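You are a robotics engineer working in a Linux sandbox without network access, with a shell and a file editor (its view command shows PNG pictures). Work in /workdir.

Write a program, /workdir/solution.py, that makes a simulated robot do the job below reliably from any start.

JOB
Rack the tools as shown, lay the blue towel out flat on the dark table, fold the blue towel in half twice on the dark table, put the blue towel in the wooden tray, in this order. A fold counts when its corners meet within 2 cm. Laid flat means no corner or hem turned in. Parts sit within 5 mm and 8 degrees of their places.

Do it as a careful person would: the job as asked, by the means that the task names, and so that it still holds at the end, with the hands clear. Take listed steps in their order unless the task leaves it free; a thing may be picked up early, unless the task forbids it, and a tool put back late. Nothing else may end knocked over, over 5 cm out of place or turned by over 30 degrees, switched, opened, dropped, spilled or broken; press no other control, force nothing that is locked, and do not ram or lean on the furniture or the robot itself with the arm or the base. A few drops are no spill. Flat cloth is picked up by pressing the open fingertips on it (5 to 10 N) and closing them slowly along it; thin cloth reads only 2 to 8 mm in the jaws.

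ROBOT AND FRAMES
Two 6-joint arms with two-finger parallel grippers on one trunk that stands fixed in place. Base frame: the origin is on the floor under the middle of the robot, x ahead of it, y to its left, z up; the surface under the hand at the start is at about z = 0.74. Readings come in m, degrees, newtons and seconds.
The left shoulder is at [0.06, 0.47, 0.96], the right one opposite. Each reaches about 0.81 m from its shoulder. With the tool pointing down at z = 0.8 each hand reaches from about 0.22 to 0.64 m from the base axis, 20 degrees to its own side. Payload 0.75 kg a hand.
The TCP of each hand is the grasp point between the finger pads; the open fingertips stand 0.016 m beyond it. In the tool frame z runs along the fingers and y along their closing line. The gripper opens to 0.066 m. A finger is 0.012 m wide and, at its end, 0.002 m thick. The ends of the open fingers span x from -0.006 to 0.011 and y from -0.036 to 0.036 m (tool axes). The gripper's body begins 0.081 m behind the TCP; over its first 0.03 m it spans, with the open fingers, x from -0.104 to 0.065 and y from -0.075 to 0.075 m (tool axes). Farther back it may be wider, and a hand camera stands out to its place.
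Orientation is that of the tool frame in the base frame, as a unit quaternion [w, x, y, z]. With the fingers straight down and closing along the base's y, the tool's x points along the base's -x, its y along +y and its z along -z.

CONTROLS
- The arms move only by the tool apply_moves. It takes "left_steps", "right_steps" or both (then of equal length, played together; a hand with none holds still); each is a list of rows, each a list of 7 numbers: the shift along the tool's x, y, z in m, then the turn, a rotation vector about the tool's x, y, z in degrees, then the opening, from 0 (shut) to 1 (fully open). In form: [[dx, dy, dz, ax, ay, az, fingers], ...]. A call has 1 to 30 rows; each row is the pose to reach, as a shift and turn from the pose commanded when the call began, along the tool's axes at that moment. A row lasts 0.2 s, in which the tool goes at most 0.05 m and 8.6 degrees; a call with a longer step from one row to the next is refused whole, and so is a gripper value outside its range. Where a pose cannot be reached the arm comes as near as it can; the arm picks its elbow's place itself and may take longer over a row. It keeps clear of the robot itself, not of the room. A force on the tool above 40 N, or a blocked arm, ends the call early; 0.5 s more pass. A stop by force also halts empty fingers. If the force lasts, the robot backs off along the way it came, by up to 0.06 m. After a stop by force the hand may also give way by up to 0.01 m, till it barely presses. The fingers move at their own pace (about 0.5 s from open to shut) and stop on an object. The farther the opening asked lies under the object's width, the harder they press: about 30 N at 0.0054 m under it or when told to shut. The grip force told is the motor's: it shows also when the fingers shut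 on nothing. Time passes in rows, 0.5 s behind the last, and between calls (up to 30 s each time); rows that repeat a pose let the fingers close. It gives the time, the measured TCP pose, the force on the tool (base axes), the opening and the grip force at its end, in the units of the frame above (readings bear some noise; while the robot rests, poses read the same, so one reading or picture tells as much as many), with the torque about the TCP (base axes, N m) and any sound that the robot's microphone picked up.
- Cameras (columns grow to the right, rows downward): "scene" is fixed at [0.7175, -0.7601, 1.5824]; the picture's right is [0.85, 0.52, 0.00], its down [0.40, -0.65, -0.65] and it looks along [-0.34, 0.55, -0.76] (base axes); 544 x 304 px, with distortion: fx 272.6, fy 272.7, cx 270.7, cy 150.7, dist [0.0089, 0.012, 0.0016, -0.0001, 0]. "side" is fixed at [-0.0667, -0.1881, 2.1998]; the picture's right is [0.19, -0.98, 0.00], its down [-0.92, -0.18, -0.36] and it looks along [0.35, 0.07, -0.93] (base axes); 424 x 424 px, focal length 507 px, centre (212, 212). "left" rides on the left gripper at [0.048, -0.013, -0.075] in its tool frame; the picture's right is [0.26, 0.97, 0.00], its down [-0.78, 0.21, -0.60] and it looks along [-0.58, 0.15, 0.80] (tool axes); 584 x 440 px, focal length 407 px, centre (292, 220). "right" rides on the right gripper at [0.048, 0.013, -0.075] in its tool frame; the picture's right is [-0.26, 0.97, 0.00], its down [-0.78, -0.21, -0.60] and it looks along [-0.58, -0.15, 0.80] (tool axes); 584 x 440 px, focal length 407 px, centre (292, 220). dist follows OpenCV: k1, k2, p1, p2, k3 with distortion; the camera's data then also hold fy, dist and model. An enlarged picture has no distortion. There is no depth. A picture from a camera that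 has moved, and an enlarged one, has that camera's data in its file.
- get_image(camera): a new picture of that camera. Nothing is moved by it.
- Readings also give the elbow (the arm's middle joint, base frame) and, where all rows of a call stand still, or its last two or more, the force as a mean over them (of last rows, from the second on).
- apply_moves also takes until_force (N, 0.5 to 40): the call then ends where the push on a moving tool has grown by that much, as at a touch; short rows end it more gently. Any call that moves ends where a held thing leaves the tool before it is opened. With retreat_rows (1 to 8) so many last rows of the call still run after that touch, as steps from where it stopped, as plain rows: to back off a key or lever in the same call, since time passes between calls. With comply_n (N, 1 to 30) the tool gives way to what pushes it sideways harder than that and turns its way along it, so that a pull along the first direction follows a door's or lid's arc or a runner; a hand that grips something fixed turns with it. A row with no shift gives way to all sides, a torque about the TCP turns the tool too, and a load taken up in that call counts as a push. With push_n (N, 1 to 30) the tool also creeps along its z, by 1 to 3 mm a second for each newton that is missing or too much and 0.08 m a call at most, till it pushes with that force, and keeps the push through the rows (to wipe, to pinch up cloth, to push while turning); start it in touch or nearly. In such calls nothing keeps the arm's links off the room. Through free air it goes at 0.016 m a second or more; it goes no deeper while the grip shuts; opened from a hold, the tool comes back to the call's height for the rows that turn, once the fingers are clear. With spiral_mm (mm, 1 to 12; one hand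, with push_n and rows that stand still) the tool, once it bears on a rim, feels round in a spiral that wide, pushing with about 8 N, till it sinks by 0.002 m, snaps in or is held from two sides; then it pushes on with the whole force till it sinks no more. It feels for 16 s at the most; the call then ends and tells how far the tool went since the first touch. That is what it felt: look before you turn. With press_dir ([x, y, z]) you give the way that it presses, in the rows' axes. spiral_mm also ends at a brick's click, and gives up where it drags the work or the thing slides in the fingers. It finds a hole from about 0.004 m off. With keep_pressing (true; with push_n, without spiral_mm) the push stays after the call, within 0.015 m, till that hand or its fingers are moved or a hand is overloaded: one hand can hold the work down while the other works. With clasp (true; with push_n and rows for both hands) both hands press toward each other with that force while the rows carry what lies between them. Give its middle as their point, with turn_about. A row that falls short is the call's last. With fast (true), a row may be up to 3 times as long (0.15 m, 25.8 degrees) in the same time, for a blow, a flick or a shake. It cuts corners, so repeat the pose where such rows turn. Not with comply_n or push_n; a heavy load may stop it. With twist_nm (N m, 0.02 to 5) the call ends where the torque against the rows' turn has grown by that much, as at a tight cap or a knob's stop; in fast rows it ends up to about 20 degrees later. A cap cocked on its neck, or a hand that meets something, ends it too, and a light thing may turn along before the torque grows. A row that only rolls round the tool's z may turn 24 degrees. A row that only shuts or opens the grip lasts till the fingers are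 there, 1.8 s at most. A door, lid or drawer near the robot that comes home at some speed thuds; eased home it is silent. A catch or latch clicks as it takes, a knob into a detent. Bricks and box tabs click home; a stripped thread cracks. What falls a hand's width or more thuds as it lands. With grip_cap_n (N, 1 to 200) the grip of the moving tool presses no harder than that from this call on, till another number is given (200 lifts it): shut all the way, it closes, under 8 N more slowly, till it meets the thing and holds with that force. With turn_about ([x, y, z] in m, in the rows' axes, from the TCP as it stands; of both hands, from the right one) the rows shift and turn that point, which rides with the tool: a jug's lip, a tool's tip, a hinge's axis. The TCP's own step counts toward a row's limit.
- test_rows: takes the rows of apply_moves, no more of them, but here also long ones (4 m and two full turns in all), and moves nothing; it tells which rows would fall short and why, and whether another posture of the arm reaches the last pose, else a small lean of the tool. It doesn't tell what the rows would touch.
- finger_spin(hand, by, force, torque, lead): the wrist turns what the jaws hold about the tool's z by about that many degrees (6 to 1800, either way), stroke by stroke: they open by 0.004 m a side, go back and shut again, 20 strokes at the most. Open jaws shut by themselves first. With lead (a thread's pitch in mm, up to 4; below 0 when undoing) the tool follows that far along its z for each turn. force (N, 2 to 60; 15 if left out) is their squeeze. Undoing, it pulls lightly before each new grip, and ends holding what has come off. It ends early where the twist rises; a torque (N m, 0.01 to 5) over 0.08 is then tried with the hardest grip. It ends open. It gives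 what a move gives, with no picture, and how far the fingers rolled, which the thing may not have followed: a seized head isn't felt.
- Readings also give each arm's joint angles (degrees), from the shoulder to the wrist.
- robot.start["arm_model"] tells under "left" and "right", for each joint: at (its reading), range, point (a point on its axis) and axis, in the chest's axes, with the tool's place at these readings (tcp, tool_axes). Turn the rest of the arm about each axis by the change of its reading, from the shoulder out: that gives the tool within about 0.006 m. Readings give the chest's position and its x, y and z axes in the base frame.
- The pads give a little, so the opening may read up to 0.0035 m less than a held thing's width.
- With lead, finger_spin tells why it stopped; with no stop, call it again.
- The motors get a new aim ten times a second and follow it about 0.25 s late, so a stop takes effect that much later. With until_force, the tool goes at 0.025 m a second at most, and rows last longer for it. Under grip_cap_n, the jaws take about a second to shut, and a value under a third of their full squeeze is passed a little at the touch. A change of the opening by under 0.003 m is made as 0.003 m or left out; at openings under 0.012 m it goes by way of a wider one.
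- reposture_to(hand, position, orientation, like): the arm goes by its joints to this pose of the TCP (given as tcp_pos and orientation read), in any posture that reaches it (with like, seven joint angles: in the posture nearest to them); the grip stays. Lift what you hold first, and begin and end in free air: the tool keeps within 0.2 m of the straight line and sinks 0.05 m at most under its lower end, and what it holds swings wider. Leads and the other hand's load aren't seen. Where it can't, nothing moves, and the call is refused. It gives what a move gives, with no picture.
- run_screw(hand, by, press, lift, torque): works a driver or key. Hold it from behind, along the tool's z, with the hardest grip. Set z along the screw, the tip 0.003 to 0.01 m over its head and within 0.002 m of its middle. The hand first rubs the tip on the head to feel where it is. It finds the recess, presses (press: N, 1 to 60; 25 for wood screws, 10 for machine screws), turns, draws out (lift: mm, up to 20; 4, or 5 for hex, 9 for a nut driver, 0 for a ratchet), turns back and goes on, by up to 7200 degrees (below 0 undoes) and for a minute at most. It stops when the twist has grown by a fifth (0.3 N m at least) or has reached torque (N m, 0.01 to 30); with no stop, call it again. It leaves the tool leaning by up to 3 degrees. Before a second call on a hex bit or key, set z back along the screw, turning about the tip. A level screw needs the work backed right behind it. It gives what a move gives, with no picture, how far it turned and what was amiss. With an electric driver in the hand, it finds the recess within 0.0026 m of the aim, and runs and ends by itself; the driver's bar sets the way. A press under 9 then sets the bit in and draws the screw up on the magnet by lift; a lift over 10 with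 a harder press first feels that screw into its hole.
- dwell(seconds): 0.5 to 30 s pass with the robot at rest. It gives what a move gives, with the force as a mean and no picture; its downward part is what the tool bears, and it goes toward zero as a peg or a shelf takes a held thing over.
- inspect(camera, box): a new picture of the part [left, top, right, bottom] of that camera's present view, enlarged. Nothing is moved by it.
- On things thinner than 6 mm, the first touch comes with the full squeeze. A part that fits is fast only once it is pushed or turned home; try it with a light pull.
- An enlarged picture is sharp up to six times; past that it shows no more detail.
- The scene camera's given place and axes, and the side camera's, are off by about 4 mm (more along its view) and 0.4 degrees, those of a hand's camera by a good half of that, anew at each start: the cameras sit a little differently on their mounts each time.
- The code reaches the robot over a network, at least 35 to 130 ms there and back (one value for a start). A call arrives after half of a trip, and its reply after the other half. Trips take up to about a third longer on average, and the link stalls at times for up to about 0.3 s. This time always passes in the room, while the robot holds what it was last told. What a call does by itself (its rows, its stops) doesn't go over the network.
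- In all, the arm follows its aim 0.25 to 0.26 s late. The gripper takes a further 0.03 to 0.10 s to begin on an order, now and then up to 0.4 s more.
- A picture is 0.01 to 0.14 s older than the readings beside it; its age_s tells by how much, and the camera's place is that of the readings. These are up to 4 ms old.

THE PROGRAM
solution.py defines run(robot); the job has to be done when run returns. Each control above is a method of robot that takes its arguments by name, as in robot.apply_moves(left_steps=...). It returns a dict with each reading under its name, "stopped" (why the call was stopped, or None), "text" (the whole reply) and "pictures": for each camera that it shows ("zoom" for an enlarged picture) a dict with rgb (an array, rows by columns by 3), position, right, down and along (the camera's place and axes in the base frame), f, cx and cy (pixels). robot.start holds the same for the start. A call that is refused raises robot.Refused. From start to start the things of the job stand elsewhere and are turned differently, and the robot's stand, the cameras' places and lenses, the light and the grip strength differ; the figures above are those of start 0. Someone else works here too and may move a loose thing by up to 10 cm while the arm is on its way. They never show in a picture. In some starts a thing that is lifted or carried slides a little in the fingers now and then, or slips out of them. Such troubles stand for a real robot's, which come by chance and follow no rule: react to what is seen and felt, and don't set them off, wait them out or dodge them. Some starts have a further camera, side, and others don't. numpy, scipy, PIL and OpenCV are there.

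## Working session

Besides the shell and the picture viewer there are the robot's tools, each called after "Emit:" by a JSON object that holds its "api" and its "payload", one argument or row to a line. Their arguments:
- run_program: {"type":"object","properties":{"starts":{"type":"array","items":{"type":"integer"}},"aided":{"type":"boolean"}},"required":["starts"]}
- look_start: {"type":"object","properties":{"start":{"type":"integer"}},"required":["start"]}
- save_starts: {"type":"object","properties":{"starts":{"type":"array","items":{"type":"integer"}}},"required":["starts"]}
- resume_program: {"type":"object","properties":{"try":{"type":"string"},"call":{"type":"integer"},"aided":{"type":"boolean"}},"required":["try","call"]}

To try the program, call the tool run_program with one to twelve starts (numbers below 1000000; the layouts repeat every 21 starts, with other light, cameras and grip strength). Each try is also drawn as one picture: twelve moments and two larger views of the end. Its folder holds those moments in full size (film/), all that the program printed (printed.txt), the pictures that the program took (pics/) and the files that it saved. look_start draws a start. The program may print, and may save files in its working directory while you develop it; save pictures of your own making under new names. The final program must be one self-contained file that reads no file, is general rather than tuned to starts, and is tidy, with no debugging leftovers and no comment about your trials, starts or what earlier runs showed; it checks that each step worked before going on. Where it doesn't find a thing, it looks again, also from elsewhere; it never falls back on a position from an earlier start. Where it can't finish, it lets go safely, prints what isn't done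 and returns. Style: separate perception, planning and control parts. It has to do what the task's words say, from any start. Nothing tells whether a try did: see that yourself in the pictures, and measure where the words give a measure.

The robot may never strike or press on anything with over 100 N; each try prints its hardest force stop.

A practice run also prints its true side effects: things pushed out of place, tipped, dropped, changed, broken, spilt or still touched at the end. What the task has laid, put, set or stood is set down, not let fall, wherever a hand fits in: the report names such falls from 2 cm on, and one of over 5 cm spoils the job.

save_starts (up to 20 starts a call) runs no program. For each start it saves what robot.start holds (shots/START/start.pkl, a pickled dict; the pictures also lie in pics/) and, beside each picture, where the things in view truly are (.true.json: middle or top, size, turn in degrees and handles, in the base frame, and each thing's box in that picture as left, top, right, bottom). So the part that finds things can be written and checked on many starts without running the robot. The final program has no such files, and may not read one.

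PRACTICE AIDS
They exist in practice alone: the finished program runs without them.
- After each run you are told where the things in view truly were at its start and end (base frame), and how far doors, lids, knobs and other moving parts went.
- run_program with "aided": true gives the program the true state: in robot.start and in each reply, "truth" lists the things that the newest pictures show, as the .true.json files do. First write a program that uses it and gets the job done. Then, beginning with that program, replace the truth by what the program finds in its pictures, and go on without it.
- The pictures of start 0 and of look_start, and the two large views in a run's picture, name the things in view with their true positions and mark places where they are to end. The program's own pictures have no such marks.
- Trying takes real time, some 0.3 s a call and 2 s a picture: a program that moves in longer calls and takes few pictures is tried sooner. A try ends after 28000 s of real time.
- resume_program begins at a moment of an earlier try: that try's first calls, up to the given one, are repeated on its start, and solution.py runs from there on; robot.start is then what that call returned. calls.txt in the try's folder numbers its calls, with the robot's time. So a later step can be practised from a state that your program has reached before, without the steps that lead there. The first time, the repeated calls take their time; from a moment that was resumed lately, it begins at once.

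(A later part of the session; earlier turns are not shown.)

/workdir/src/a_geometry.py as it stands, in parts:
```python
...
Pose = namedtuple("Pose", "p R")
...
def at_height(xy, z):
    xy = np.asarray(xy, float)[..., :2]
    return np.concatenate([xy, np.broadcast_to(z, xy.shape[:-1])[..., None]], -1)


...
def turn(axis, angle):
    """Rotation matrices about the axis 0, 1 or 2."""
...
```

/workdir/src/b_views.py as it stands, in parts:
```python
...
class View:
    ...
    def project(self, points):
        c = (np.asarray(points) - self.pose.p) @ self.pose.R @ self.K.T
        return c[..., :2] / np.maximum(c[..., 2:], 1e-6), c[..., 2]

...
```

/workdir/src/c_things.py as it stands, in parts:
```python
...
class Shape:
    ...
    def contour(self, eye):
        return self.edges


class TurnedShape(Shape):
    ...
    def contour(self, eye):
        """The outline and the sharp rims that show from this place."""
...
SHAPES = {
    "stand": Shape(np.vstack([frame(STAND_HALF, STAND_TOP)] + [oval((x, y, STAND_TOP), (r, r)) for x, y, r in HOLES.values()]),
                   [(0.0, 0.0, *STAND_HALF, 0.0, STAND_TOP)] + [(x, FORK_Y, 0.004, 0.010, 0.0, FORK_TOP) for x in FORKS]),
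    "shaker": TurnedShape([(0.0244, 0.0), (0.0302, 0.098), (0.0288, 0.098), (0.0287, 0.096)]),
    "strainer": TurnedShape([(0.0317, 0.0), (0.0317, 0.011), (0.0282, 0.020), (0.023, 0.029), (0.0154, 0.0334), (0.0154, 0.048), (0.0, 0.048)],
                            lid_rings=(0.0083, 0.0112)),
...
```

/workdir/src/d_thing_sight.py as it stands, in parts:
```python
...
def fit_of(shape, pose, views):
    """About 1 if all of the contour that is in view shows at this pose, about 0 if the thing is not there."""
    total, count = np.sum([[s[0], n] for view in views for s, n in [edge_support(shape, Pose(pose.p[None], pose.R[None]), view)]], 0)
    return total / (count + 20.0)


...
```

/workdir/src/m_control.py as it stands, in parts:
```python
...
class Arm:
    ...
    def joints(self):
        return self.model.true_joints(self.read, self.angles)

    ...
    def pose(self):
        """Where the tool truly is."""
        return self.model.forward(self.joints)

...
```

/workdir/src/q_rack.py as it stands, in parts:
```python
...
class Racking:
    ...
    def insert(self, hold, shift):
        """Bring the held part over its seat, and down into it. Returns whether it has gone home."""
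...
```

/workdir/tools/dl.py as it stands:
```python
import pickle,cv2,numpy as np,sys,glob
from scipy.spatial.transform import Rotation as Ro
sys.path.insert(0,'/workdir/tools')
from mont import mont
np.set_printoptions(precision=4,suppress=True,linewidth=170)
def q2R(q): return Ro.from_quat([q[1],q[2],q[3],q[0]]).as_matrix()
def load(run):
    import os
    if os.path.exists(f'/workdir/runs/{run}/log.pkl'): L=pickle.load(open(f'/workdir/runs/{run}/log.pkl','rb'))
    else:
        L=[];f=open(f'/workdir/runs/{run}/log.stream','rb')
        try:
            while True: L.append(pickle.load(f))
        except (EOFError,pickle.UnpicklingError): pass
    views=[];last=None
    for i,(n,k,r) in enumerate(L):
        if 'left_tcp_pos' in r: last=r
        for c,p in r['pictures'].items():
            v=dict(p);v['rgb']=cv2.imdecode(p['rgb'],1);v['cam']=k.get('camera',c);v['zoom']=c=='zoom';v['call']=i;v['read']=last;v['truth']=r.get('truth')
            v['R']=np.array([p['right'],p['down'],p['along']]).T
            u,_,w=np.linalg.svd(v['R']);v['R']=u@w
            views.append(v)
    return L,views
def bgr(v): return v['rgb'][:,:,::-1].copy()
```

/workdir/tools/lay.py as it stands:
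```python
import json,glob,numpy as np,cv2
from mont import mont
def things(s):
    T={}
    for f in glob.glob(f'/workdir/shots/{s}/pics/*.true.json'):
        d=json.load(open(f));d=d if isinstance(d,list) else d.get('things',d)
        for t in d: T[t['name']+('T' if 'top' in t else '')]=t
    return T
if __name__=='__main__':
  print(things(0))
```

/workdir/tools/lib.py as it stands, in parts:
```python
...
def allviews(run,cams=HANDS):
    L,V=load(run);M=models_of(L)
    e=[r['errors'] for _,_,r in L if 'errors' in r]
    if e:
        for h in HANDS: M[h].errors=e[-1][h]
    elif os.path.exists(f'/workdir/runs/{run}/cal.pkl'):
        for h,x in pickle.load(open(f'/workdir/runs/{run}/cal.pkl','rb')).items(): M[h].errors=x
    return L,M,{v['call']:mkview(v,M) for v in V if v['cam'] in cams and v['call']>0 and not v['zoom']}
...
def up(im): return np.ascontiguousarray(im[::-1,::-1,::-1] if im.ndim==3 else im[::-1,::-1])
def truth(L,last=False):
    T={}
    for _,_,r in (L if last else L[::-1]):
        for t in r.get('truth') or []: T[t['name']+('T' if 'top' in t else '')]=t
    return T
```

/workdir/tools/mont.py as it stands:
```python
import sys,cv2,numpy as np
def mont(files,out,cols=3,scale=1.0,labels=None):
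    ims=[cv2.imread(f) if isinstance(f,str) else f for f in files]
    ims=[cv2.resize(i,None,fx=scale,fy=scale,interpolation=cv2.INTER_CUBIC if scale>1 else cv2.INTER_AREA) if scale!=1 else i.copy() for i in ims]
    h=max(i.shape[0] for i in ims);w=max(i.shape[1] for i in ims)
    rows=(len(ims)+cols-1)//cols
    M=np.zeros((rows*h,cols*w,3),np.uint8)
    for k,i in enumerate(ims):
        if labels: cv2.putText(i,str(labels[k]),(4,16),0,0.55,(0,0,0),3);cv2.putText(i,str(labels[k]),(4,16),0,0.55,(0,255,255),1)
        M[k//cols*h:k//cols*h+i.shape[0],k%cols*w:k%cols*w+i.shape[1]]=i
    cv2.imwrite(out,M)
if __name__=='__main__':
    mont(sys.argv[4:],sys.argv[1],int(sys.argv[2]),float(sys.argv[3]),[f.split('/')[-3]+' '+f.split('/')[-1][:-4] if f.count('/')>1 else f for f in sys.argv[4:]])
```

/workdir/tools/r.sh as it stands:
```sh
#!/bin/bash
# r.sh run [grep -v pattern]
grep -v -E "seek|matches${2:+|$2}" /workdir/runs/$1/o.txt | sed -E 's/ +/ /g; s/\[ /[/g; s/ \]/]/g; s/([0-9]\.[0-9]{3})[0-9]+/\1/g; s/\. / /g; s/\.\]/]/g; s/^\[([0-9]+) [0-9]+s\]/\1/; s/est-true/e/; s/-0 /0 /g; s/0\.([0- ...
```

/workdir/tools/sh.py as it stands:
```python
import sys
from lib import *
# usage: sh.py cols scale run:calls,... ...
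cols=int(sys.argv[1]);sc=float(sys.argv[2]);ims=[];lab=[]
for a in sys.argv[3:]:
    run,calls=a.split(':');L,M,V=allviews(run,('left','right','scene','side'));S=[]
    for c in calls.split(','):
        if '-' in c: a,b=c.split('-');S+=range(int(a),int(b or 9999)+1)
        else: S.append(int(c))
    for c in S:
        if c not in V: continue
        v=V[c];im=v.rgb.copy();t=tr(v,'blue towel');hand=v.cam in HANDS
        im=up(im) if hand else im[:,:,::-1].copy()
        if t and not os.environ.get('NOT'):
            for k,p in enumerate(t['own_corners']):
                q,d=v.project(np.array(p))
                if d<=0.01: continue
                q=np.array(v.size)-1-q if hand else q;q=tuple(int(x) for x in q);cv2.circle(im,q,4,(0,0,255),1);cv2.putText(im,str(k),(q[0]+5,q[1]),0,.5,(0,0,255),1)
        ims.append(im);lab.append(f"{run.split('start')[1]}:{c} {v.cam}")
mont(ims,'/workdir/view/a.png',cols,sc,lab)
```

```bash
cd /workdir; sed -n 1,125p src/b_views.py; cat src/g_planning.py
```

```text
# ======================================================================================
# Perception: views and calibration
# ======================================================================================

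# One open finger's outline: (x, y, z) in the tool frame, y counted outward from its pad.
FINGER_SHAPE = np.array([[x, y, z] for z, xs, ys in ((0.017, (-0.007, 0.007), (0.0, 0.003)),
                                                     (-0.020, (-0.019, 0.019), (0.0, 0.013)),
                                                     (-0.050, (-0.029, 0.029), (0.0, 0.020)))
                         for x in xs for y in ys])


class Chart:
    """A level grid over the table; rows run along x and columns along y."""

    def __init__(self, low, high, step):
        self.low, self.step = np.array(low[:2], float), step
        self.shape = tuple(int(n) + 1 for n in np.round((np.array(high[:2]) - self.low) / step))

    @classmethod
    def around(cls, centre, radius, step):
        return cls(np.asarray(centre)[:2] - radius, np.asarray(centre)[:2] + radius, step)

    def place(self, cells):
        return self.low + np.asarray(cells, float) * self.step

    def cell(self, xy):
        return (np.asarray(xy)[..., :2] - self.low) / self.step

    def places(self):
        return self.place(np.moveaxis(np.indices(self.shape), 0, -1))

    def sample(self, image, xy, outside=0.0):
        cells = np.moveaxis(self.cell(xy), -1, 0)
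        return ndimage.map_coordinates(image.astype(np.float32), cells, order=1, cval=outside)


class View:
    """One picture with its camera. A hand camera's pose follows the calibration of its arm."""

    def __init__(self, picture, model=None, opening=MAX_OPENING):
        self.rgb = np.ascontiguousarray(picture["rgb"], np.uint8)
        self.K = np.array([[picture["f"], 0.0, picture["cx"] - 0.5],
                           [0.0, picture.get("fy", picture["f"]), picture["cy"] - 0.5], [0.0, 0.0, 1.0]])
        if "dist" in picture:
            self.rgb = cv2.undistort(self.rgb, self.K, np.array(picture["dist"], float))
        self.size = self.rgb.shape[1::-1]
        self.model, self.pose = model, camera_pose(picture)
        self.clear = np.ones(self.rgb.shape[:2], np.uint8)
        self.edges = None
        if model is not None:
            self.joints = model.camera_joints(self.pose)
            self.update()
            self._hide_fingers(opening)

    def update(self):
        self.pose = self.model.true_camera(self.joints)
        self.tool = self.model.forward(self.joints + self.model.errors[:6])

    def _hide_fingers(self, opening):
        for side in (-1.0, 1.0):
            shape = (FINGER_SHAPE + [0.0, opening / 2, 0.0]) * [1.0, side, 1.0]
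            self.hide(self.tool.p + shape @ self.tool.R.T, 8)

    def hide(self, points, margin=0):
        """Mark the outline of these points as blocked."""
        pixels, depth = self.project(points)
        if (depth > 0.005).sum() >= 3:
            hull = cv2.convexHull(np.clip(pixels[depth > 0.005], -5000, 5000).astype(np.int32))
            cv2.fillPoly(self.clear, [hull], 0)
            cv2.polylines(self.clear, [hull], True, 0, 2 * margin + 1)
            self.edges = None

    def hide_balls(self, centres, radii):
        pixels, depth = self.project(centres)
        for pixel, distance, radius in zip(pixels, depth, radii):
            if distance > radius and np.abs(pixel).max() < 5000:
                cv2.circle(self.clear, tuple(int(n) for n in pixel), int(self.K[0, 0] * (1.2 * radius + 0.005) / distance), 0, -1)

    def project(self, points):
        c = (np.asarray(points) - self.pose.p) @ self.pose.R @ self.K.T
        return c[..., :2] / np.maximum(c[..., 2:], 1e-6), c[..., 2]

    def rays(self, pixels):
        """Directions in the camera's own axes, scaled to unit depth."""
        return at_height(pixels, 1.0) @ np.linalg.inv(self.K).T

    def on_level(self, pixels, z):
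        d = self.rays(pixels) @ self.pose.R.T
        return self.pose.p + d * ((z - self.pose.p[2]) / d[..., 2])[..., None]

    def sample(self, image, pixels):
        """Values of a picture-sized array at these pixels; zero outside."""
        flat = np.asarray(pixels, np.float32).reshape(-1, 2)
        count = len(flat)
        grid = np.concatenate([flat, np.zeros((-count % 1024, 2), np.float32)]).reshape(-1, 1024, 2)
        values = cv2.remap(image, np.clip(grid, -9, 9999), None, cv2.INTER_LINEAR)
        return values.reshape((-1,) + image.shape[2:])[:count].reshape(np.shape(pixels)[:-1] + image.shape[2:])

    def sees(self, points):
        pixels, depth = self.project(points)
        return (self.sample(self.clear, pixels) > 0) & (depth > 0.01)

    def homography(self, chart, z):
        plane = np.array([[0.0, chart.step, chart.low[0]], [chart.step, 0.0, chart.low[1]], [0.0, 0.0, z]])
        return self.K @ self.pose.R.T @ (plane - np.outer(self.pose.p, UP))

    def flatten(self, image, chart, z=TABLE_Z):
        """A picture-sized array as it would lie on the chart at this height."""
        return cv2.warpPerspective(image, self.homography(chart, z), chart.shape[::-1],
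                                   flags=cv2.INTER_LINEAR | cv2.WARP_INVERSE_MAP)

    def steep_part(self, sine):
        """Mask of the clear pixels that look down at least this steeply."""
        rays = self.rays(np.moveaxis(np.indices(self.clear.shape)[::-1], 0, -1).astype(np.float32))
        return self.clear * (unit(rays) @ self.pose.R[2] < -sine)

    def coverage(self, chart, z=TABLE_Z, sine=0.25):
        """Which cells of the chart the view shows."""
        ahead = (at_height(chart.places(), z) - self.pose.p) @ self.pose.R[:, 2] > 0
        return (self.flatten(self.steep_part(sine) * 255, chart, z) > 250) & ahead


def masked_blur(image, mask, sigma):
    weight = mask.astype(np.float32)
    total = cv2.GaussianBlur(weight, (0, 0), sigma) + 1e-4
# ======================================================================================
# Planning: free space, postures and routes
# ======================================================================================

class Solid:
    """An upright block with rounded edges; with no half sizes it is a cylinder."""

    def __init__(self, centre, top, half=(0.0, 0.0), yaw=0.0, radius=0.0):
        self.centre, self.top, self.half = np.array(centre[:2], float), top, np.array(half)
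        self.axes, self.radius = turn(2, yaw)[:2, :2], radius

    def rim(self):
        return self.centre + (square_rim(9) * 2.0 * self.half) @ self.axes.T

    def ground_distance(self, points):
        return box_distance((points[..., :2] - self.centre) @ self.axes, self.half) - self.radius

    def distance(self, points):
        aside, above = self.ground_distance(points), points[..., 2] - self.top
        return np.hypot(np.maximum(aside, 0.0), np.maximum(above, 0.0)) + np.minimum(np.maximum(aside, above), 0.0)


class Room:
    """The things that the arms have to keep clear of, by name."""

    def __init__(self):
        self.solids = {"base plate": [Solid((0.0, 0.0), 0.835, (0.185, 0.61))]}
        self.wall_y = 0.65

    def distance(self, points, ignore=()):
        nearest = self.wall_y - points[..., 1]
        for name, solids in self.solids.items():
            for solid in solids if name not in ignore else ():
                nearest = np.minimum(nearest, solid.distance(points))
        return nearest

    def crowding(self, centre, way, half, margin, over=TABLE_Z):
        """A cost for rectangles on the table: 1 for each thing above that height that they just touch, 0 beyond the margin."""
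        cost = 0.0
        for name, solids in self.solids.items():
            for solid in solids if name != "base plate" else ():
                if solid.top > over:
                    offsets = solid.rim() - centre[:, None]
                    local = np.stack([(offsets * axis[:, None]).sum(-1) for axis in (way, across(way))], -1)
                    cost += (np.maximum(margin - box_distance(local, half).min(-1) + solid.radius, 0.0) / margin) ** 2
        return cost


SAG = 0.015  # how far under its path a travelling hand may hang

Choice = namedtuple("Choice", "index posture cost")


class Planner:
    """Chooses postures and routes for one arm. Postures are true joint angles, paths are arrays of them."""

    FINGERS = 2 * len(FINGER_BALLS)

    def __init__(self, arm, other_arm, room):
        self.arm, self.model, self.other_arm, self.room = arm, arm.model, other_arm, room
        self.load = np.zeros((0, 4))

    def clearance(self, q, opening=None, ignore=(), touch_table=False, other=None, sag=0.0, loaded=True):
        """The least gap between the arm, with its load, and anything else, if it passes over the things lower by the sag.

        The other arm counts at its present posture, at the one given, or with other=False not at all.
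        """
        centres, radii = self.model.balls(q, self.arm.grip if opening is None else opening)
        above_table = centres[..., 2] - radii - TABLE_Z
        gaps = np.minimum(self.room.distance(centres - sag * UP, ignore) - radii, 1.0)
        first = self.FINGERS if touch_table else 0
        gaps = np.minimum(gaps.min(-1), above_table[..., first:].min(-1))
        if loaded and len(self.load):
            tool = self.model.forward(q)
            load = tool.p[..., None, :] + self.load[:, :3] @ np.swapaxes(tool.R, -1, -2)
            gaps = np.minimum(gaps, (self.room.distance(load - sag * UP, ignore) - self.load[:, 3]).min(-1))
        if other is not False:
            gaps = np.minimum(gaps, self.gap_to_other(q, self.other_arm.joints if other is None else other))
        return gaps

    def gap_to_other(self, q, other):
        centres, radii = self.model.balls(q, self.arm.grip)
        theirs, their_radii = self.other_arm.model.balls(other, self.other_arm.grip)
        squares = (centres ** 2).sum(-1)[..., None] + (theirs ** 2).sum(-1)[..., None, :] - 2.0 * centres @ np.swapaxes(theirs, -1, -2)
        return (np.sqrt(np.abs(squares)) - radii[:, None] - their_radii).min((-1, -2)) - 0.012

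    def usable(self, poses):
        """Postures for the poses, and their ease; a nearly straight wrist counts as uneasy."""
        q = self.model.inverse(poses)
        return q, np.minimum(self.model.ease(q), np.abs(q[..., 4]) - 10.0)

    def ranked(self, poses, cost, gap=0.03, most=1, **how):
        """The cheapest of the poses that the arm reaches with room to spare."""
        q, ease = self.usable(poses)
        cost = cost + 0.1 * np.maximum(12.0 - ease, 0.0)
        order, free = np.array([i for i in np.argsort(cost) if ease[i] > 0], int), []
        for part in np.array_split(order, len(order) // 60 + 1):
            if len(free) < most:
                free += list(part[self.clearance(q[part], **how) >= gap])
        return [Choice(i, q[i], cost[i]) for i in free[:most]]

    def choose(self, poses, cost, gap=0.03, **how):
        return next(iter(self.ranked(poses, cost, gap, **how)), None)

    def is_smooth(self, path):
        ease = self.model.ease(path)
        return ease.min() > min(ease[0], 0.0) - 3.0 and np.abs(np.diff(path, axis=0)).max() < 20.0

    def route(self, goal, gap=0.03, **how):
        """A path to the goal posture: straight if that is free, else over the things or round by the shoulder."""
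        start = self.arm.command
        a, b = self.model.forward(start).p, self.model.forward(goal).p
        t = np.linspace(0.0, 1.0, 2 * PATH_POINTS)
        ends = np.minimum(self.clearance(np.array([start, goal]), sag=SAG, **how), gap) - 0.004
        best = None
        for height, inward in ((0.0, 0.0), (0.95, 0.0), (1.02, 0.0), (1.10, 0.0), (1.02, 0.1), (1.10, 0.15), (1.2, 0.1)):
            up_a, up_b = (at_height(p, max(p[2], height)) for p in (a, b))
            middle = (up_a + up_b) / 2
            corners = np.array([a, up_a, middle + inward * at_height(unit((self.model.shoulder - middle)[:2]), 0.0), up_b, b])
            along = np.append(0.0, np.cumsum(length(np.diff(corners, axis=0)) + 1e-5))
            points = np.stack([np.interp(t * along[-1], along, c) for c in corners.T], -1)
            turning = np.clip((t * along[-1] - 0.6 * along[1]) / (0.4 * along[3] + 0.6 * (along[4] - along[1])), 0.0, 1.0)
            path = self.model.glide(start, goal, points, turning)
            if not self.is_smooth(path):
                path = np.linspace(start, goal, len(t))
            needed = np.minimum(gap - 0.004, np.minimum(ends[0] + 0.25 * length(points - a), ends[1] + 0.25 * length(points - b)))
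            spare = (self.clearance(path, sag=SAG, **how) - needed).min()
            if spare >= 0:
                return path
            if best is None or spare > best[0]:
                best = spare, path
        if best is None or best[0] < -0.6 * gap:
            raise Trouble("the %s arm finds no free way" % self.arm.hand)
        return best[1]

    def viewpoint(self, target, distance, pitch=15.0, yaw=None, avoid=()):
        """A posture that shows the target about so; sights near those to avoid cost more. None if out of reach."""
        heading = self.model.heading(target)
        yaws, pitches, distances = options(heading + np.arange(-120, 121, 15), np.arange(-5, 61, 5), np.array([0.85, 1.0, 1.2]) * distance)
        poses = self.model.looking_at(target, yaws, pitches, distances)
        cost = np.abs(pitches - pitch) / 12 + np.abs(distances / distance - 1.0) * 3 + np.abs(wrap(yaws - (heading if yaw is None else yaw))) / 90
        sights = unit(poses.p + poses.R @ self.model.mount.p - target)
        for place in avoid:
            cost += 6.0 * np.maximum(1.0 - length(sights - unit(place - target)) / 0.45, 0.0)
        found = self.choose(poses, cost, gap=0.04, opening=MAX_OPENING)
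        return None if found is None else found[1]


def choose_together(planners, choices, gap=0.012):
    """One of its choices for each hand: the cheapest that keep the arms apart. None if there are none."""
    if not all(choices.values()):
        return None
    if len(choices) == 1:
        return {hand: ranking[0] for hand, ranking in choices.items()}
    pairs = sorted(product(choices["left"], choices["right"]), key=lambda pair: pair[0].cost + pair[1].cost)
    for first in range(0, len(pairs), 100):
        part = pairs[first:first + 100]
        apart = planners["left"].gap_to_other(*(np.array([choice.posture for choice in side]) for side in zip(*part))) >= gap
        if apart.any():
            return dict(zip(HANDS, part[np.argmax(apart)]))
    return None
```

```bash
cd /workdir; cat src/a_geometry.py
```

```text
"""Rack the bar tools as the leaflet shows, then spread, fold and put away the blue towel.

Parts: geometry and kinematics, perception, planning, control, and the job itself.
Lengths are in metres, angles in degrees unless a name says otherwise, places in the base frame.
"""
from collections import namedtuple
from contextlib import suppress
from itertools import combinations, product

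import cv2
import numpy as np
from scipy import ndimage
from scipy.spatial.transform import Rotation

# ======================================================================================
# Geometry and kinematics
# ======================================================================================

HANDS = ("left", "right")
OTHER = {"left": "right", "right": "left"}
SIDE = {"left": 1.0, "right": -1.0}
TABLE_Z = 0.74
TABLE_FRONT = 0.26
UP = np.array([0.0, 0.0, 1.0])
FINGERS_DOWN = np.diag([-1.0, 1.0, -1.0])
MAX_OPENING = 0.066
TIP_LENGTH = 0.016
CAMERA_PLACE = {"left": np.array([0.0477, -0.0125, -0.075]), "right": np.array([0.0477, 0.0125, -0.075])}

FINGERTIP = np.array([0.003, 0.0, TIP_LENGTH])
PATH_POINTS = 33

# Balls (x, y, z, radius) in the tool frame; a finger's y counts outward from its pad.
FINGER_BALLS = np.array([[-0.002, 0.001, 0.013, 0.003], [0.008, 0.001, 0.013, 0.003], [-0.004, 0.003, 0.0, 0.005],
                         [0.009, 0.003, 0.0, 0.005], [-0.008, 0.006, -0.018, 0.007], [0.013, 0.006, -0.018, 0.007],
                         [-0.012, 0.010, -0.040, 0.010], [0.020, 0.010, -0.040, 0.010], [-0.010, 0.012, -0.064, 0.014],
                         [0.012, 0.012, -0.064, 0.014]])
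GRIPPER_BALLS = np.array([[x, y, -0.096, 0.018] for x in (-0.012, 0.012) for y in np.linspace(-0.06, 0.06, 6)]
                         + [[0.054, y, -0.085, 0.014] for y in (-0.012, 0.012)]
                         + [[0.036, 0.0, -0.090, 0.014], [-0.080, 0.0, -0.113, 0.031], [-0.048, 0.0, -0.122, 0.022],
                            [0.0, 0.0, -0.125, 0.036], [0.0, 0.0, -0.160, 0.044], [0.0, 0.0, -0.200, 0.046]])

Pose = namedtuple("Pose", "p R")


class Trouble(Exception):
    """A step did not work, and no way is left to put it right."""


class Slip(Exception):
    """The fingers did not get the thing, or have lost it; another try may help."""


def unit(v):
    v = np.asarray(v, float)
    return v / np.maximum(np.linalg.norm(v, axis=-1, keepdims=True), 1e-12)


def length(v):
    return np.linalg.norm(v, axis=-1)


def wrap(angle):
    return (angle + 180.0) % 360.0 - 180.0


def bearing(v):
    return np.degrees(np.arctan2(v[..., 1], v[..., 0]))


def direction(angle):
    return np.stack([np.cos(np.radians(angle)), np.sin(np.radians(angle))], -1)


def across(v):
    """The plane vector turned a quarter turn to the left."""
    return np.stack([-v[..., 1], v[..., 0]], -1)


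def at_height(xy, z):
    xy = np.asarray(xy, float)[..., :2]
    return np.concatenate([xy, np.broadcast_to(z, xy.shape[:-1])[..., None]], -1)


def box_distance(places, half):
    """Distance from a rectangle round the origin with these half sizes; negative inside."""
    beyond = np.abs(places) - half
    return length(np.maximum(beyond, 0.0)) + np.minimum(beyond.max(-1), 0.0)


def square_rim(count):
    """So many points along each side of the unit square round the origin."""
    t = np.linspace(-0.5, 0.5, count)
    return np.concatenate([np.stack(pair, -1) for end in (-0.5, 0.5) for pair in ((t, 0 * t + end), (0 * t + end, t))])


def turn(axis, angle):
    """Rotation matrices about the axis 0, 1 or 2."""
    c, s = np.cos(np.radians(angle)), np.sin(np.radians(angle))
    R = np.zeros(np.shape(angle) + (3, 3))
    i, j = (axis + 1) % 3, (axis + 2) % 3
    R[..., axis, axis] = 1.0
    R[..., i, i], R[..., j, j], R[..., j, i], R[..., i, j] = c, c, s, -s
    return R


def from_rotvec(v):
    return Rotation.from_rotvec(v, degrees=True).as_matrix()


def to_rotvec(R):
    return Rotation.from_matrix(R).as_rotvec(degrees=True)


def nearest_rotation(M):
    u, _, vt = np.linalg.svd(M)
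    return u @ vt


def attitude(yaw, tilt=0.0, lean=0.0):
    """Tool axes: the camera looks along yaw; the fingers are tilted that way and leant to its left."""
    return turn(2, yaw) @ turn(0, lean) @ turn(1, -np.asarray(tilt)) @ FINGERS_DOWN


def tipped(yaw, toward, angle):
    """Tool axes: first fingers down at this yaw, then tipped by the angle so that they point toward a bearing."""
    return turn(2, toward) @ turn(1, -np.asarray(angle)) @ turn(2, yaw - toward) @ FINGERS_DOWN


def yaw_of(R):
    """The yaw that the tool would have if it were tipped back to fingers down."""
    return bearing(np.array([R[1, 1] - R[0, 0], -R[1, 0] - R[0, 1]]))


def tool_at(place, R, point=FINGERTIP):
    """The tool pose with these axes that brings a point of the tool to the place."""
    return Pose(place - R @ point, R)


def options(*ranges):
    """All combinations of the values, as one array for each range."""
    return [grid.ravel() for grid in np.meshgrid(*ranges, indexing="ij")]


def raised(pose, height):
    return Pose(pose.p + height * UP, pose.R)


def within(outer, inner):
    """A pose given in the frame of another, in the base frame."""
    return Pose(outer.p + outer.R @ inner.p, outer.R @ inner.R)


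def relative(outer, pose):
    return Pose((pose.p - outer.p) @ outer.R, outer.R.T @ pose.R)


def gauss_newton(residuals, x, steps, rounds, scale=None, robust_rows=None):
    """Minimise squared residuals; the first robust_rows of them count by a Cauchy loss of that scale."""
    x = np.array(x, float)
    for _ in range(rounds):
        r = residuals(x)
        J = np.stack([(residuals(x + d) - r) / d.sum() for d in np.diag(steps)], 1)
        w = np.ones(len(r))
        if scale is not None:
            w[:robust_rows] = 1.0 / (1.0 + (r[:robust_rows] / scale) ** 2)
        x -= np.linalg.lstsq(J * np.sqrt(w)[:, None], r * np.sqrt(w), rcond=None)[0]
    return x


class ArmModel:
    """Kinematics of one arm, with the errors of its joint readings and of its camera's mount."""

    JOINTS = [0, 1, 3, 4, 5, 6]

    def __init__(self, hand, start):
        model = start["arm_model"][hand]
        chest = np.array(start["chest position"])
        points = np.array(model["point"])[self.JOINTS] + chest
        tcp = np.array(model["tcp"]) + chest
        upper = points[2] - points[1]
        self.hand = hand
        self.shoulder = points[1]
        self.upper = length(upper)
        self.fore = length(points[4] - points[2])
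        self.wrist = length(tcp - points[4])
        self.sense = np.sign(model["axis"][0][2])
        outward = upper[:2] @ direction(self.sense * model["at"][0])
        self.crook = np.degrees(np.arctan2(outward, upper[2])) - model["at"][1]
        self.limits = np.array(model["range"])[self.JOINTS]
        axes = nearest_rotation(np.array(model["tool_axes"]).T)
        camera = camera_pose(start["pictures"][hand])
        self.mount = Pose(CAMERA_PLACE[hand], axes.T @ camera.R)
        self.camera_bias = camera.p - tcp - axes @ self.mount.p
        self.errors = np.zeros(12)

    def links(self, q):
        """Elbow, wrist and tool pose at true joint angles."""
        q = np.asarray(q, float)
        heading = turn(2, self.sense * q[..., 0])
        elbow = self.shoulder + self.upper * (heading @ turn(1, q[..., 1] + self.crook))[..., 2]
        fore = heading @ turn(1, q[..., 1] + q[..., 2] - 90.0)
        wrist = elbow + self.fore * fore[..., 0]
        R = fore @ turn(0, self.sense * q[..., 3]) @ turn(1, q[..., 4]) @ turn(0, self.sense * q[..., 5]) @ turn(1, 90.0)
        return elbow, wrist, Pose(wrist + self.wrist * R[..., 2], R)

    def forward(self, q):
        return self.links(q)[2]

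    def inverse(self, pose):
        """Joint angles with the elbow up and the forearm rolled least; a pose too far off gives a straight arm."""
        w = pose.p - self.wrist * pose.R[..., 2] - self.shoulder
        heading = np.degrees(np.arctan2(w[..., 1], w[..., 0]))
        d = length(w)
        a, b = self.upper, self.fore
        at_shoulder = np.degrees(np.arccos(np.clip((a * a + d * d - b * b) / (2 * a * d), -1, 1)))
        at_elbow = np.degrees(np.arccos(np.clip((d * d - a * a - b * b) / (2 * a * b), -1, 1)))
        q2 = np.degrees(np.arctan2(length(w[..., :2]), w[..., 2])) - at_shoulder - self.crook
        q3 = at_elbow + self.crook
        M = np.swapaxes(turn(2, heading) @ turn(1, q2 + q3 - 90.0), -1, -2) @ pose.R @ turn(1, -90.0)
        way = np.where(M[..., 2, 0] > 0, -1.0, 1.0)
        q4 = np.degrees(np.arctan2(way * M[..., 1, 0], -way * M[..., 2, 0]))
        q5 = way * np.degrees(np.arccos(np.clip(M[..., 0, 0], -1, 1)))
        q6 = np.degrees(np.arctan2(way * M[..., 0, 1], way * M[..., 0, 2]))
        return np.stack([self.sense * heading, q2, q3, self.sense * q4, q5, self.sense * q6], -1)

    def bend(self, q):
        """Degrees by which the elbow is off straight."""
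        return q[..., 2] - self.crook

    def ease(self, q):
        """Degrees left to the nearest joint limit, straight elbow or far-rolled forearm."""
        read = q - self.errors[:6]
        room = np.minimum(read - self.limits[:, 0], self.limits[:, 1] - read).min(-1) - 3.0
        return np.minimum(room, np.minimum(self.bend(q) - 18.0, 75.0 - np.abs(q[..., 3])))

    def heading(self, p):
        return bearing(np.asarray(p)[..., :2] - self.shoulder[:2])

    def true_joints(self, read, angles):
        """True joint angles for a pose as read; the coarser angle readings settle a nearly straight wrist."""
        q = np.array(angles, float)[self.JOINTS]
        fine = self.inverse(read)
        return (fine if np.abs(fine - q).max() < 2.0 else q) + self.errors[:6]

    def camera_joints(self, camera):
        """The joint readings at which the camera is said to have this pose."""
        R = camera.R @ self.mount.R.T
        return self.inverse(Pose(camera.p - self.camera_bias - R @ self.mount.p, R))

    def true_camera(self, joints, errors=None):
        e = self.errors if errors is None else errors
        tool = self.forward(joints + e[:6])
        return Pose(tool.p + tool.R @ (self.mount.p + e[6:9]), tool.R @ from_rotvec(e[9:]) @ self.mount.R)

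    def glide(self, start, end, points=None, turning=None):
        """Joint path on which the TCP goes straight, or through the points, while the wrist joints turn evenly."""
        if points is None:
            points = np.linspace(self.forward(start).p, self.forward(end).p, PATH_POINTS)
        if turning is None:
            turning = np.linspace(0.0, 1.0, len(points))
        q = start + turning[:, None] * (end - start)
        for _ in range(7):
            p = self.forward(q).p
            J = np.stack([(self.forward(q + 0.01 * step).p - p) / 0.01 for step in np.eye(6)[:3]], -1)
            pull = np.linalg.solve(J @ np.swapaxes(J, 1, 2) + 1e-8 * np.eye(3), (points - p)[..., None])
            q[:, :3] += np.clip((np.swapaxes(J, 1, 2) @ pull)[..., 0], -15.0, 15.0)
        return q

    def straight(self, start, pose):
        """Joint path on which the tool shifts and turns evenly to a pose nearby."""
        p, R = self.forward(start)
        t = np.linspace(0.0, 1.0, PATH_POINTS)[:, None]
        return self.inverse(Pose(p + t * (pose.p - p), from_rotvec(t * to_rotvec(pose.R @ R.T)) @ R))

    def balls(self, q, opening):
        """Centres and radii of balls that cover the fingers, the gripper and the arm."""
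        elbow, wrist, tool = self.links(q)
        finger = FINGER_BALLS + [0.0, opening / 2, 0.0, 0.0]
        hand = np.concatenate([finger, finger * [1.0, -1.0, 1.0, 1.0], GRIPPER_BALLS])
        t = np.linspace(0.0, 1.0, 7)[1:, None]
        centres = [tool.p[..., None, :] + hand[:, :3] @ np.swapaxes(tool.R, -1, -2),
                   wrist[..., None, :] + t * (elbow - wrist)[..., None, :]]
        return np.concatenate(centres, -2), np.append(hand[:, 3], [0.042] * len(t))

    def looking_at(self, target, yaw, pitch, distance, lean=0.0):
        """The tool pose that puts the target between the fingers in the picture, seen pitch degrees off the vertical."""
        sight = unit(np.array([0.0, 0.0, TIP_LENGTH]) - self.mount.p)
        R = attitude(yaw, pitch - np.degrees(np.arctan2(-sight[0], sight[2])), lean)
        return Pose(np.asarray(target) - R @ self.mount.p - np.asarray(distance)[..., None] * (R @ sight), R)


def camera_pose(picture):
    axes = np.array([picture["right"], picture["down"], picture["along"]], float).T
    return Pose(np.array(picture["position"], float), nearest_rotation(axes))
```

```bash
cd /workdir/tools; rm -f ../view/a.png; NOT=1 python3 sh.py 3 0.8 039_start3:175,177,179 039_start12:190,194,199; python3 - <<'E'
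import sys;sys.path.insert(0,'/workdir/tools')
from lay import things
for i in range(21):
    t=things(i)['tool stand'];print(i,t['centre'][:2],t['yaw'],end=' | ')
E
```

```text
0 [0.554, 0.269] 87.0 | 1 [0.597, 0.238] -95.0 | 2 [0.589, 0.249] -113.0 | 3 [0.592, 0.385] 63.0 | 4 [0.583, 0.441] 70.0 | 5 [0.597, 0.318] -91.0 | 6 [0.548, 0.449] -37.0 | 7 [0.589, 0.232] 106.0 | 8 [0.573, 0.449] -131.0 | 9 [0.594, 0.215] -107.0 | 10 [0.623, 0.328] -84.0 | 11 [0.63, 0.256] -86.0 | 12 [0.633, 0.193] -93.0 | 13 [0.585, 0.113] -58.0 | 14 [0.61, 0.401] 94.0 | 15 [0.568, 0.32] -88.0 | 16 [0.604, 0.255] -97.0 | 17 [0.593, 0.332] 95.0 | 18 [0.559, 0.438] -72.0 | 19 [0.612, 0.297] -82.0 | 20 [0.569, 0.347] -171.0 | 
```

View /workdir/view/a.png

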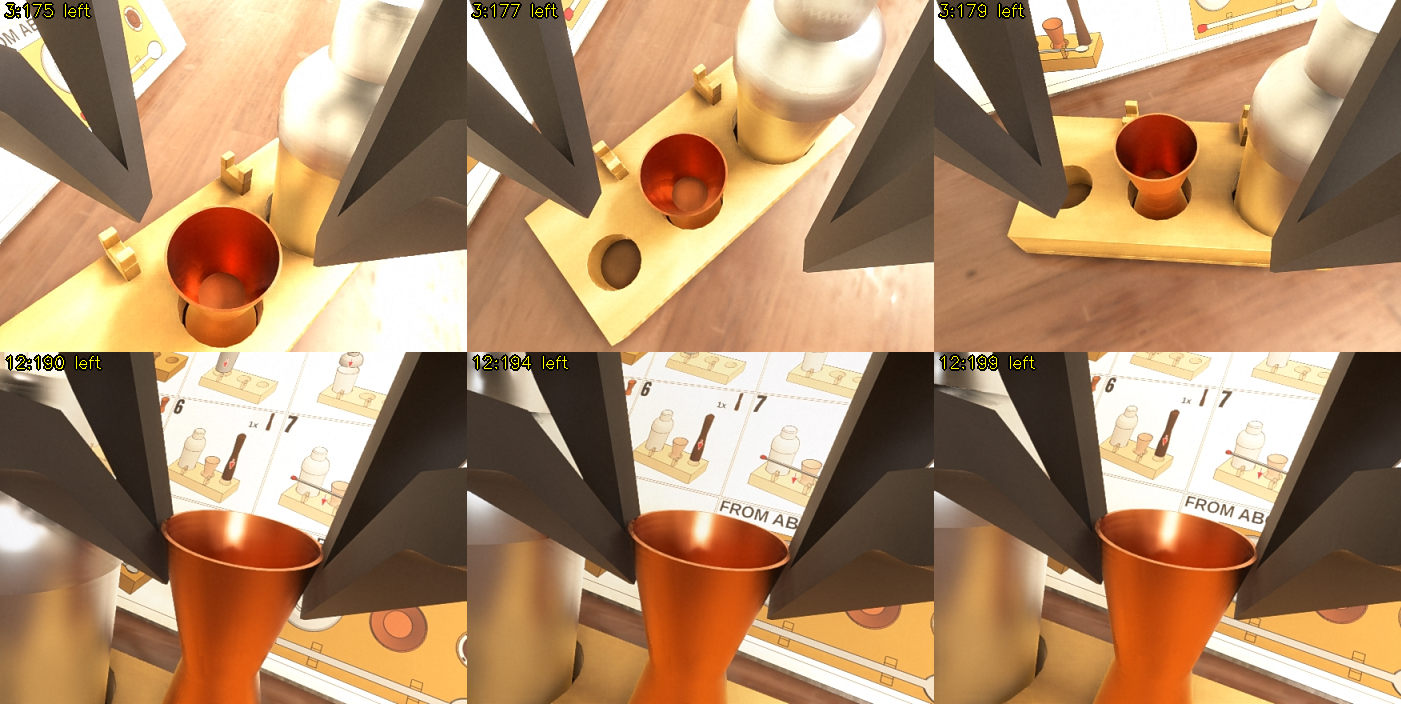

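```bash
cd /workdir; grep -h matches runs/039_*/o.txt | cut -c1-220; tools/r.sh 039_start3 'miss' | head -60; sed -n 125,217p src/b_views.py
```

```text
[27 26s] matches {'left': 1007, 'right': 1018} [-0.981  0.064 -0.246  1.089  0.366 -0.124  0.     0.003 -0.001 -0.002 -0.091 -0.037] [ 1.602  0.486 -0.334 -3.051 -2.723 -3.7   -0.004 -0.    -0.002 -0.013  0.044 -0.028]
[27 27s] matches {'left': 1002, 'right': 1286} [-2.107  0.081  0.094  4.098  1.627  2.797 -0.     0.001  0.003 -0.24  -0.038 -0.026] [ 1.059  0.384 -0.292 -0.74  -1.314 -5.97  -0.001 -0.004 -0.    -0.021 -0.253  0.021]
[27 26s] matches {'left': 907, 'right': 926} [ 0.075 -0.127  0.069  1.632  0.403 -2.717  0.002 -0.001 -0.     0.109 -0.105  0.01 ] [-2.413 -0.392  0.115  4.7    3.194 -2.033 -0.001 -0.002  0.006 -0.071  0.095  0.016]
[27 25s] matches {'left': 867, 'right': 880} [ 0.205  0.116 -0.093  0.669 -2.403  3.62   0.001  0.002 -0.001 -0.132 -0.205 -0.042] [ 0.505  0.256 -0.267 -2.76  -0.432 -1.66   0.     0.     0.     0.178  0.155 -0.008]
[27 26s] matches {'left': 1067, 'right': 1224} [-0.452  0.085 -0.196  1.57   0.601 -1.022 -0.001  0.     0.001 -0.147 -0.079  0.   ] [-0.858 -0.328  0.554  2.369 -0.37  -3.358 -0.001  0.001  0.002 -0.117 -0.188 -0.031]
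[27 28s] matches {'left': 1243, 'right': 1026} [-0.09   0.191 -0.29   1.008 -2.024 -0.008 -0.    -0.001  0.001  0.038  0.119  0.013] [-0.009 -0.009  0.028 -1.122 -1.038 -0.128 -0.001  0.002 -0.002  0.113 -0.093 -0.032]
[27 27s] matches {'left': 758, 'right': 1093} [ 1.411  0.288 -0.18  -2.086 -0.724  1.32  -0.004 -0.001  0.004 -0.059 -0.119  0.017] [-0.622 -0.179  0.459  0.417  1.55  -0.227  0.     0.001 -0.002 -0.083 -0.102 -0.015]
[27 27s] matches {'left': 736, 'right': 868} [-1.038 -0.271 -0.1    2.509  2.476  1.973  0.002  0.    -0.002  0.126 -0.153 -0.016] [ 1.541  0.181 -0.016 -3.991  0.661 -0.367 -0.002  0.002 -0.001  0.128  0.138 -0.037]
27 wall .73
27 == RACK shaker left 7.5 .0 tilt 0
29 sight shaker 1.45 [-.268 .252 0]
31 sight shaker 1.42 [.097 .082 0]
43 gripped .056 fit .87 [.7 0 -.6] e [8.7 -1.4 0] tilt .0/0
45 held .87 .89 .89
47 held .87 .90 .97
47 stand 1.30 89 [-.8 .6 0] e [7.8 -2.6 .5] tilt .0/0
49 stand 1.20 88 [.4 -.3 0] e [8.1 -2.9 .5] tilt .0/0
53 above [-.7 .9] foot .775 tilt 0
64 in -1.8 False [.2 1.4] foot .748 tilt 0
67 check 1.31 [-.1 1 0] e [7.8 -2.9 0] tilt .0/0 SEAT [.2 1.4] foot .748 tilt 0
67 == RACK strainer left -37.5 .0 tilt 0
69 sight strainer .86 [-.127 .467 0]
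71 sight strainer .84 [-.271 .416 0]
80 gripped .029 fit .65 [.1 0 -.8] e [7.4 -1.3 -0] tilt .0/0
82 held .65 .66 .66
84 held .65 .79 .80
84 stand 1.38 99 [0 .4 0] e [8.1 -2.5 .5] tilt .0/0
86 stand 1.49 100 [0 -.1 0] e [8 -2.6 .5] tilt .0/0
90 above [-1 0] foot .849 tilt 1/0
95 ! {'heard': 'snap'}
97 in -.1 True [0 -1] foot .838 tilt 0/0
100 check .91 [-.2 -1.1 0] e [8.4 -3.2 0] tilt .0/0 SEAT [.2 1.4] foot .838 tilt 0
100 == RACK cap left -6.0 2.2 tilt 30
102 sight cap 1.03 [-.350 .558 0]
104 sight cap 1.1 [-.059 .005 0]
113 gripped .034 fit .82 [.2 0 -.8] e [6.2 -2.2 -.6] tilt .0/0
115 held .82 1.20 1.20
117 held .82 .72 .74
117 stand 1.26 48 [-.2 -.4 0] e [7.8 -3 .5] tilt .0/0
119 stand 1.19 44 [.4 0 0] e [8.2 -2.9 .5] tilt .0/0
123 above [2 -1] foot .888 tilt 0/0
129 ! {'heard': 'snap'}
131 in -2.5 True [0 0] foot .872 tilt 1/0
134 check .97 [0 1.6 0] e [7.3 -2.9 -.1] tilt .0/0 SEAT [.2 1.4] foot .872 tilt 0
134 == RACK jigger left .0 .8 tilt 6
136 sight jigger .95 [-1.349 .171 0]
138 sight jigger 1.07 [-.199 .006 0]
149 gripped .038 fit 1.09 [.1 0 -.6] e [7.3 -1.1 .5] tilt .0/0
151 held 1.09 1.06 1.09
153 held 1.09 .99 1.05
153 stand 1.13 47 [.6 .1 0] e [8.8 -2.9 .5] tilt .0/0
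155 stand 1.02 47 [-.2 -.1 0] e [8.6 -3 .5] tilt .0/0
161 above [0 -.3] foot .775 tilt 0
172 in -3.3 False [-.5 .6] foot .748 tilt 1
175 check .36 [-.8 -2.1 0] e [9.7 -4.1 .5] tilt .0/0 SEAT [0 -.3] foot .748 tilt 0
177 stand .81 113 [-1.6 -6.3 0] e [6.9 -9.3 .5] tilt .0/0
177 check .38 [7 .7 0] e [8.7 -1.5 .5] tilt .0/0 SEAT [0 -.3] foot .748 tilt 0
179 stand .55 65 [4.6 -4 0] e [11.6 -13.3 .5] tilt .0/0
179 check .19 [-4.9 4.7 0] e [.6 -9.3 .5] tilt .0/0 SEAT [0 -.3] foot .748 tilt 0
207 FAIL jigger Trouble('the jigger is not found') [' File "solution.py", line 1935, in rack']
    total = cv2.GaussianBlur(weight, (0, 0), sigma) + 1e-4
    if image.ndim == 3:
        weight, total = weight[..., None], total[..., None]
    return cv2.GaussianBlur(image * weight, (0, 0), sigma) / total


def grain_map(view, chart):
    """The table's grain on the chart with even contrast, and the mask of where it is seen."""
    rgb = view.rgb.astype(np.float32)
    wood = (rgb[..., 0] > 1.08 * rgb[..., 2]).astype(np.uint8) * 255
    mask = view.coverage(chart, sine=0.45) & (view.flatten(wood, chart) > 128)
    mask = cv2.erode(mask.astype(np.uint8), np.ones((3, 3), np.uint8))
    shade = view.flatten(cv2.GaussianBlur(np.log(rgb[..., 1:].mean(2) + 10), (0, 0), 0.6), chart)
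    grain = np.clip(masked_blur(shade, mask, 0.8) - masked_blur(shade, mask, 4.0), -0.08, 0.08)
    grain *= mask / np.sqrt(masked_blur(grain * grain, mask, 8.0) + 1e-5)
    return grain.astype(np.float16), mask


def match_grain(first, second, search, half=13):
    """Cells (column, row) of the same spots of grain in two maps, or None if they do not agree."""
    both = cv2.erode(first[1] & second[1], np.ones((2 * half - 5,) * 2, np.uint8))
    border = half + search + 1
    cells = np.argwhere(both[border:-border:12, border:-border:12]) * 12 + border
    pairs = []
    for r, c in cells[np.random.default_rng(0).permutation(len(cells))[:60]]:
        patch = first[0][r - half:r + half + 1, c - half:c + half + 1].astype(np.float32)
        area = second[0][r - border + 1:r + border, c - border + 1:c + border].astype(np.float32)
        _, peak, _, (x, y) = cv2.minMaxLoc(cv2.matchTemplate(area, patch, cv2.TM_CCORR) / patch.size)
        if peak < 0.3 or not (0 < x < 2 * search and 0 < y < 2 * search):
            continue
        s = cv2.matchTemplate(area[y - 1:y + 2 * half + 2, x - 1:x + 2 * half + 2], patch, cv2.TM_CCOEFF_NORMED)
        mixed = (s[2, 2] + s[0, 0] - s[0, 2] - s[2, 0]) / 4
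        curvature = np.array([[s[1, 2] - 2 * s[1, 1] + s[1, 0], mixed], [mixed, s[2, 1] - 2 * s[1, 1] + s[0, 1]]])
        if s[1, 1] < 0.5 or np.linalg.eigvalsh(curvature).max() > -0.01:
            continue
        rest = -np.linalg.solve(curvature, [(s[1, 2] - s[1, 0]) / 2, (s[2, 1] - s[0, 1]) / 2])
        if np.abs(rest).max() <= 1:
            pairs.append([(c, r), (c + x - search + rest[0], r + y - search + rest[1])])
    if len(pairs) < 9:
        return None
    pairs = np.array(pairs, float)
    _, agree = cv2.findHomography(pairs[:, 0], pairs[:, 1], cv2.RANSAC, 1.2)
    return pairs[agree[:, 0] > 0] if agree is not None and agree.sum() >= 9 else None


def calibrate(models, views):
    """Fit both arms' errors so that all hand views agree on the table's grain.

    Returns the number of agreeing matches for each hand.
    """
    chart = Chart((0.19, -0.80), (1.05, 0.80), 0.00125)
    spread = np.tile([4.0] * 6 + [0.002] * 3 + [0.25] * 3, 2)
    of_hand = [np.array([v.model.hand == hand for v in views]) for hand in HANDS]
    joints = np.array([v.joints for v in views])
    counts = {hand: 0 for hand in HANDS}
    for search, scales in ((56, (30.0, 10.0, 3.0, 1.0)), (16, (3.0, 1.0, 0.5)), (4, (0.5, 0.4))):
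        maps = [grain_map(v, chart) for v in views]
        owners, rays = [], []
        for i in range(len(views)):
            for j in range(i):
                overlap = (maps[i][1][::8, ::8] & maps[j][1][::8, ::8]).sum()
                pairs = match_grain(maps[i], maps[j], search) if overlap > 80 else None
                if pairs is not None:
                    spots = at_height(chart.place(pairs[..., ::-1]), TABLE_Z)
                    rays.append(np.stack([views[k].rays(views[k].project(spots[:, n])[0])
                                          for n, k in enumerate((i, j))], 1))
                    owners += [(i, j)] * len(pairs)
        if not owners:
            break
        owners, rays = np.array(owners), np.concatenate(rays)

        def residuals(x):
            places, axes = np.zeros((len(views), 3)), np.zeros((len(views), 3, 3))
            for hand, mine, errors in zip(HANDS, of_hand, x.reshape(2, 12)):
                places[mine], axes[mine] = models[hand].true_camera(joints[mine], errors)
            d = np.einsum("nkij,nkj->nki", axes[owners], rays)
            depth = (TABLE_Z - places[owners, 2]) / d[..., 2]
            spots = places[owners, :2] + d[..., :2] * depth[..., None]
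            misses = (spots[:, 0] - spots[:, 1]) * (views[0].K[0, 0] / depth.mean(1))[:, None]
            return np.concatenate([misses.ravel(), 2.0 * x / spread])

        x = np.concatenate([models[hand].errors for hand in HANDS])
        for scale in scales:
            x = gauss_newton(residuals, x, spread * 1e-3, 3, scale, 2 * len(owners))
        agree = length(residuals(x)[:2 * len(owners)].reshape(-1, 2)) < 1.0
        for hand, mine, errors in zip(HANDS, of_hand, x.reshape(2, 12)):
            models[hand].errors = errors
            counts[hand] = int((agree & mine[owners].all(1)).sum())
        for view in views:
            view.update()
    return counts
```

```bash
cd /workdir/tools; cat > ov.py <<'E'
import sys
from lib import *
# ov.py run calls dx,dy names : overlay the true things (shifted) on views
NAMES={'stand':'tool stand','shaker':'small shaker','strainer':'strainer top','jigger':'copper jigger','muddler':'walnut muddler','spoon':'short bar spoon','cap':'shaker cap'}
run=sys.argv[1];L,M,V=allviews(run);d=np.array([*map(float,sys.argv[3].split(',')),0])*1e-3;ims=[];lab=[]
for c in map(int,sys.argv[2].split(',')):
    v=V[c];im=v.rgb.copy();T=truth(L[:c+1],True)
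    for n in sys.argv[4].split(','):
        t=T[NAMES[n]];P=Pose(at_height(t['centre'],t['foot_top_z'][0])+d,turn(2,t['yaw']))
        e=SHAPES[n].contour((v.pose.p-P.p)@P.R);px=v.project(P.p+e[:,:3]@P.R.T)[0]
        for q in px: cv2.circle(im,tuple(int(round(x)) for x in q),1,(0,0,255),-1)
        print(c,n,round(fit_of(SHAPES[n],P,[v]),2),v.joints.round(1),v.read['left_joint angles'],v.read.get('t'))
    ims.append(up(im));lab.append(str(c))
mont(ims,'/workdir/view/a.png',2,1.,lab)
E
rm -f ../view/a.png; python3 ov.py 039_start3 155,175,177,179 8.2,-2.8 stand,jigger
```

```text
155 stand 0.38 [  5.4  42.8  63.    4.8  75.3 -83.6] [5.4, 42.8, 0.0, 63.0, 4.7, 75.4, -83.5] 182.6
155 jigger 0.69 [  5.4  42.8  63.    4.8  75.3 -83.6] [5.4, 42.8, 0.0, 63.0, 4.7, 75.4, -83.5] 182.6
175 stand 0.55 [  5.2  42.6  63.    5.1  76.6 -83.4] [5.2, 42.7, 0.0, 62.8, 5.0, 76.8, -83.4] 201.3
175 jigger 0.5 [  5.2  42.6  63.    5.1  76.6 -83.4] [5.2, 42.7, 0.0, 62.8, 5.0, 76.8, -83.4] 201.3
177 stand 0.59 [ 12.3  42.5  60.5 -18.3  87.1 -68.1] [12.3, 42.5, 0.0, 60.4, -18.4, 87.3, -68.2] 203.4
177 jigger 0.82 [ 12.3  42.5  60.5 -18.3  87.1 -68.1] [12.3, 42.5, 0.0, 60.4, -18.4, 87.3, -68.2] 203.4
179 stand 0.68 [  7.3  32.8  77.8  -3.2  75.3 -30.9] [7.3, 32.8, 0.0, 77.7, -3.3, 75.4, -30.9] 206.2
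179 jigger 0.55 [  7.3  32.8  77.8  -3.2  75.3 -30.9] [7.3, 32.8, 0.0, 77.7, -3.3, 75.4, -30.9] 206.2
```

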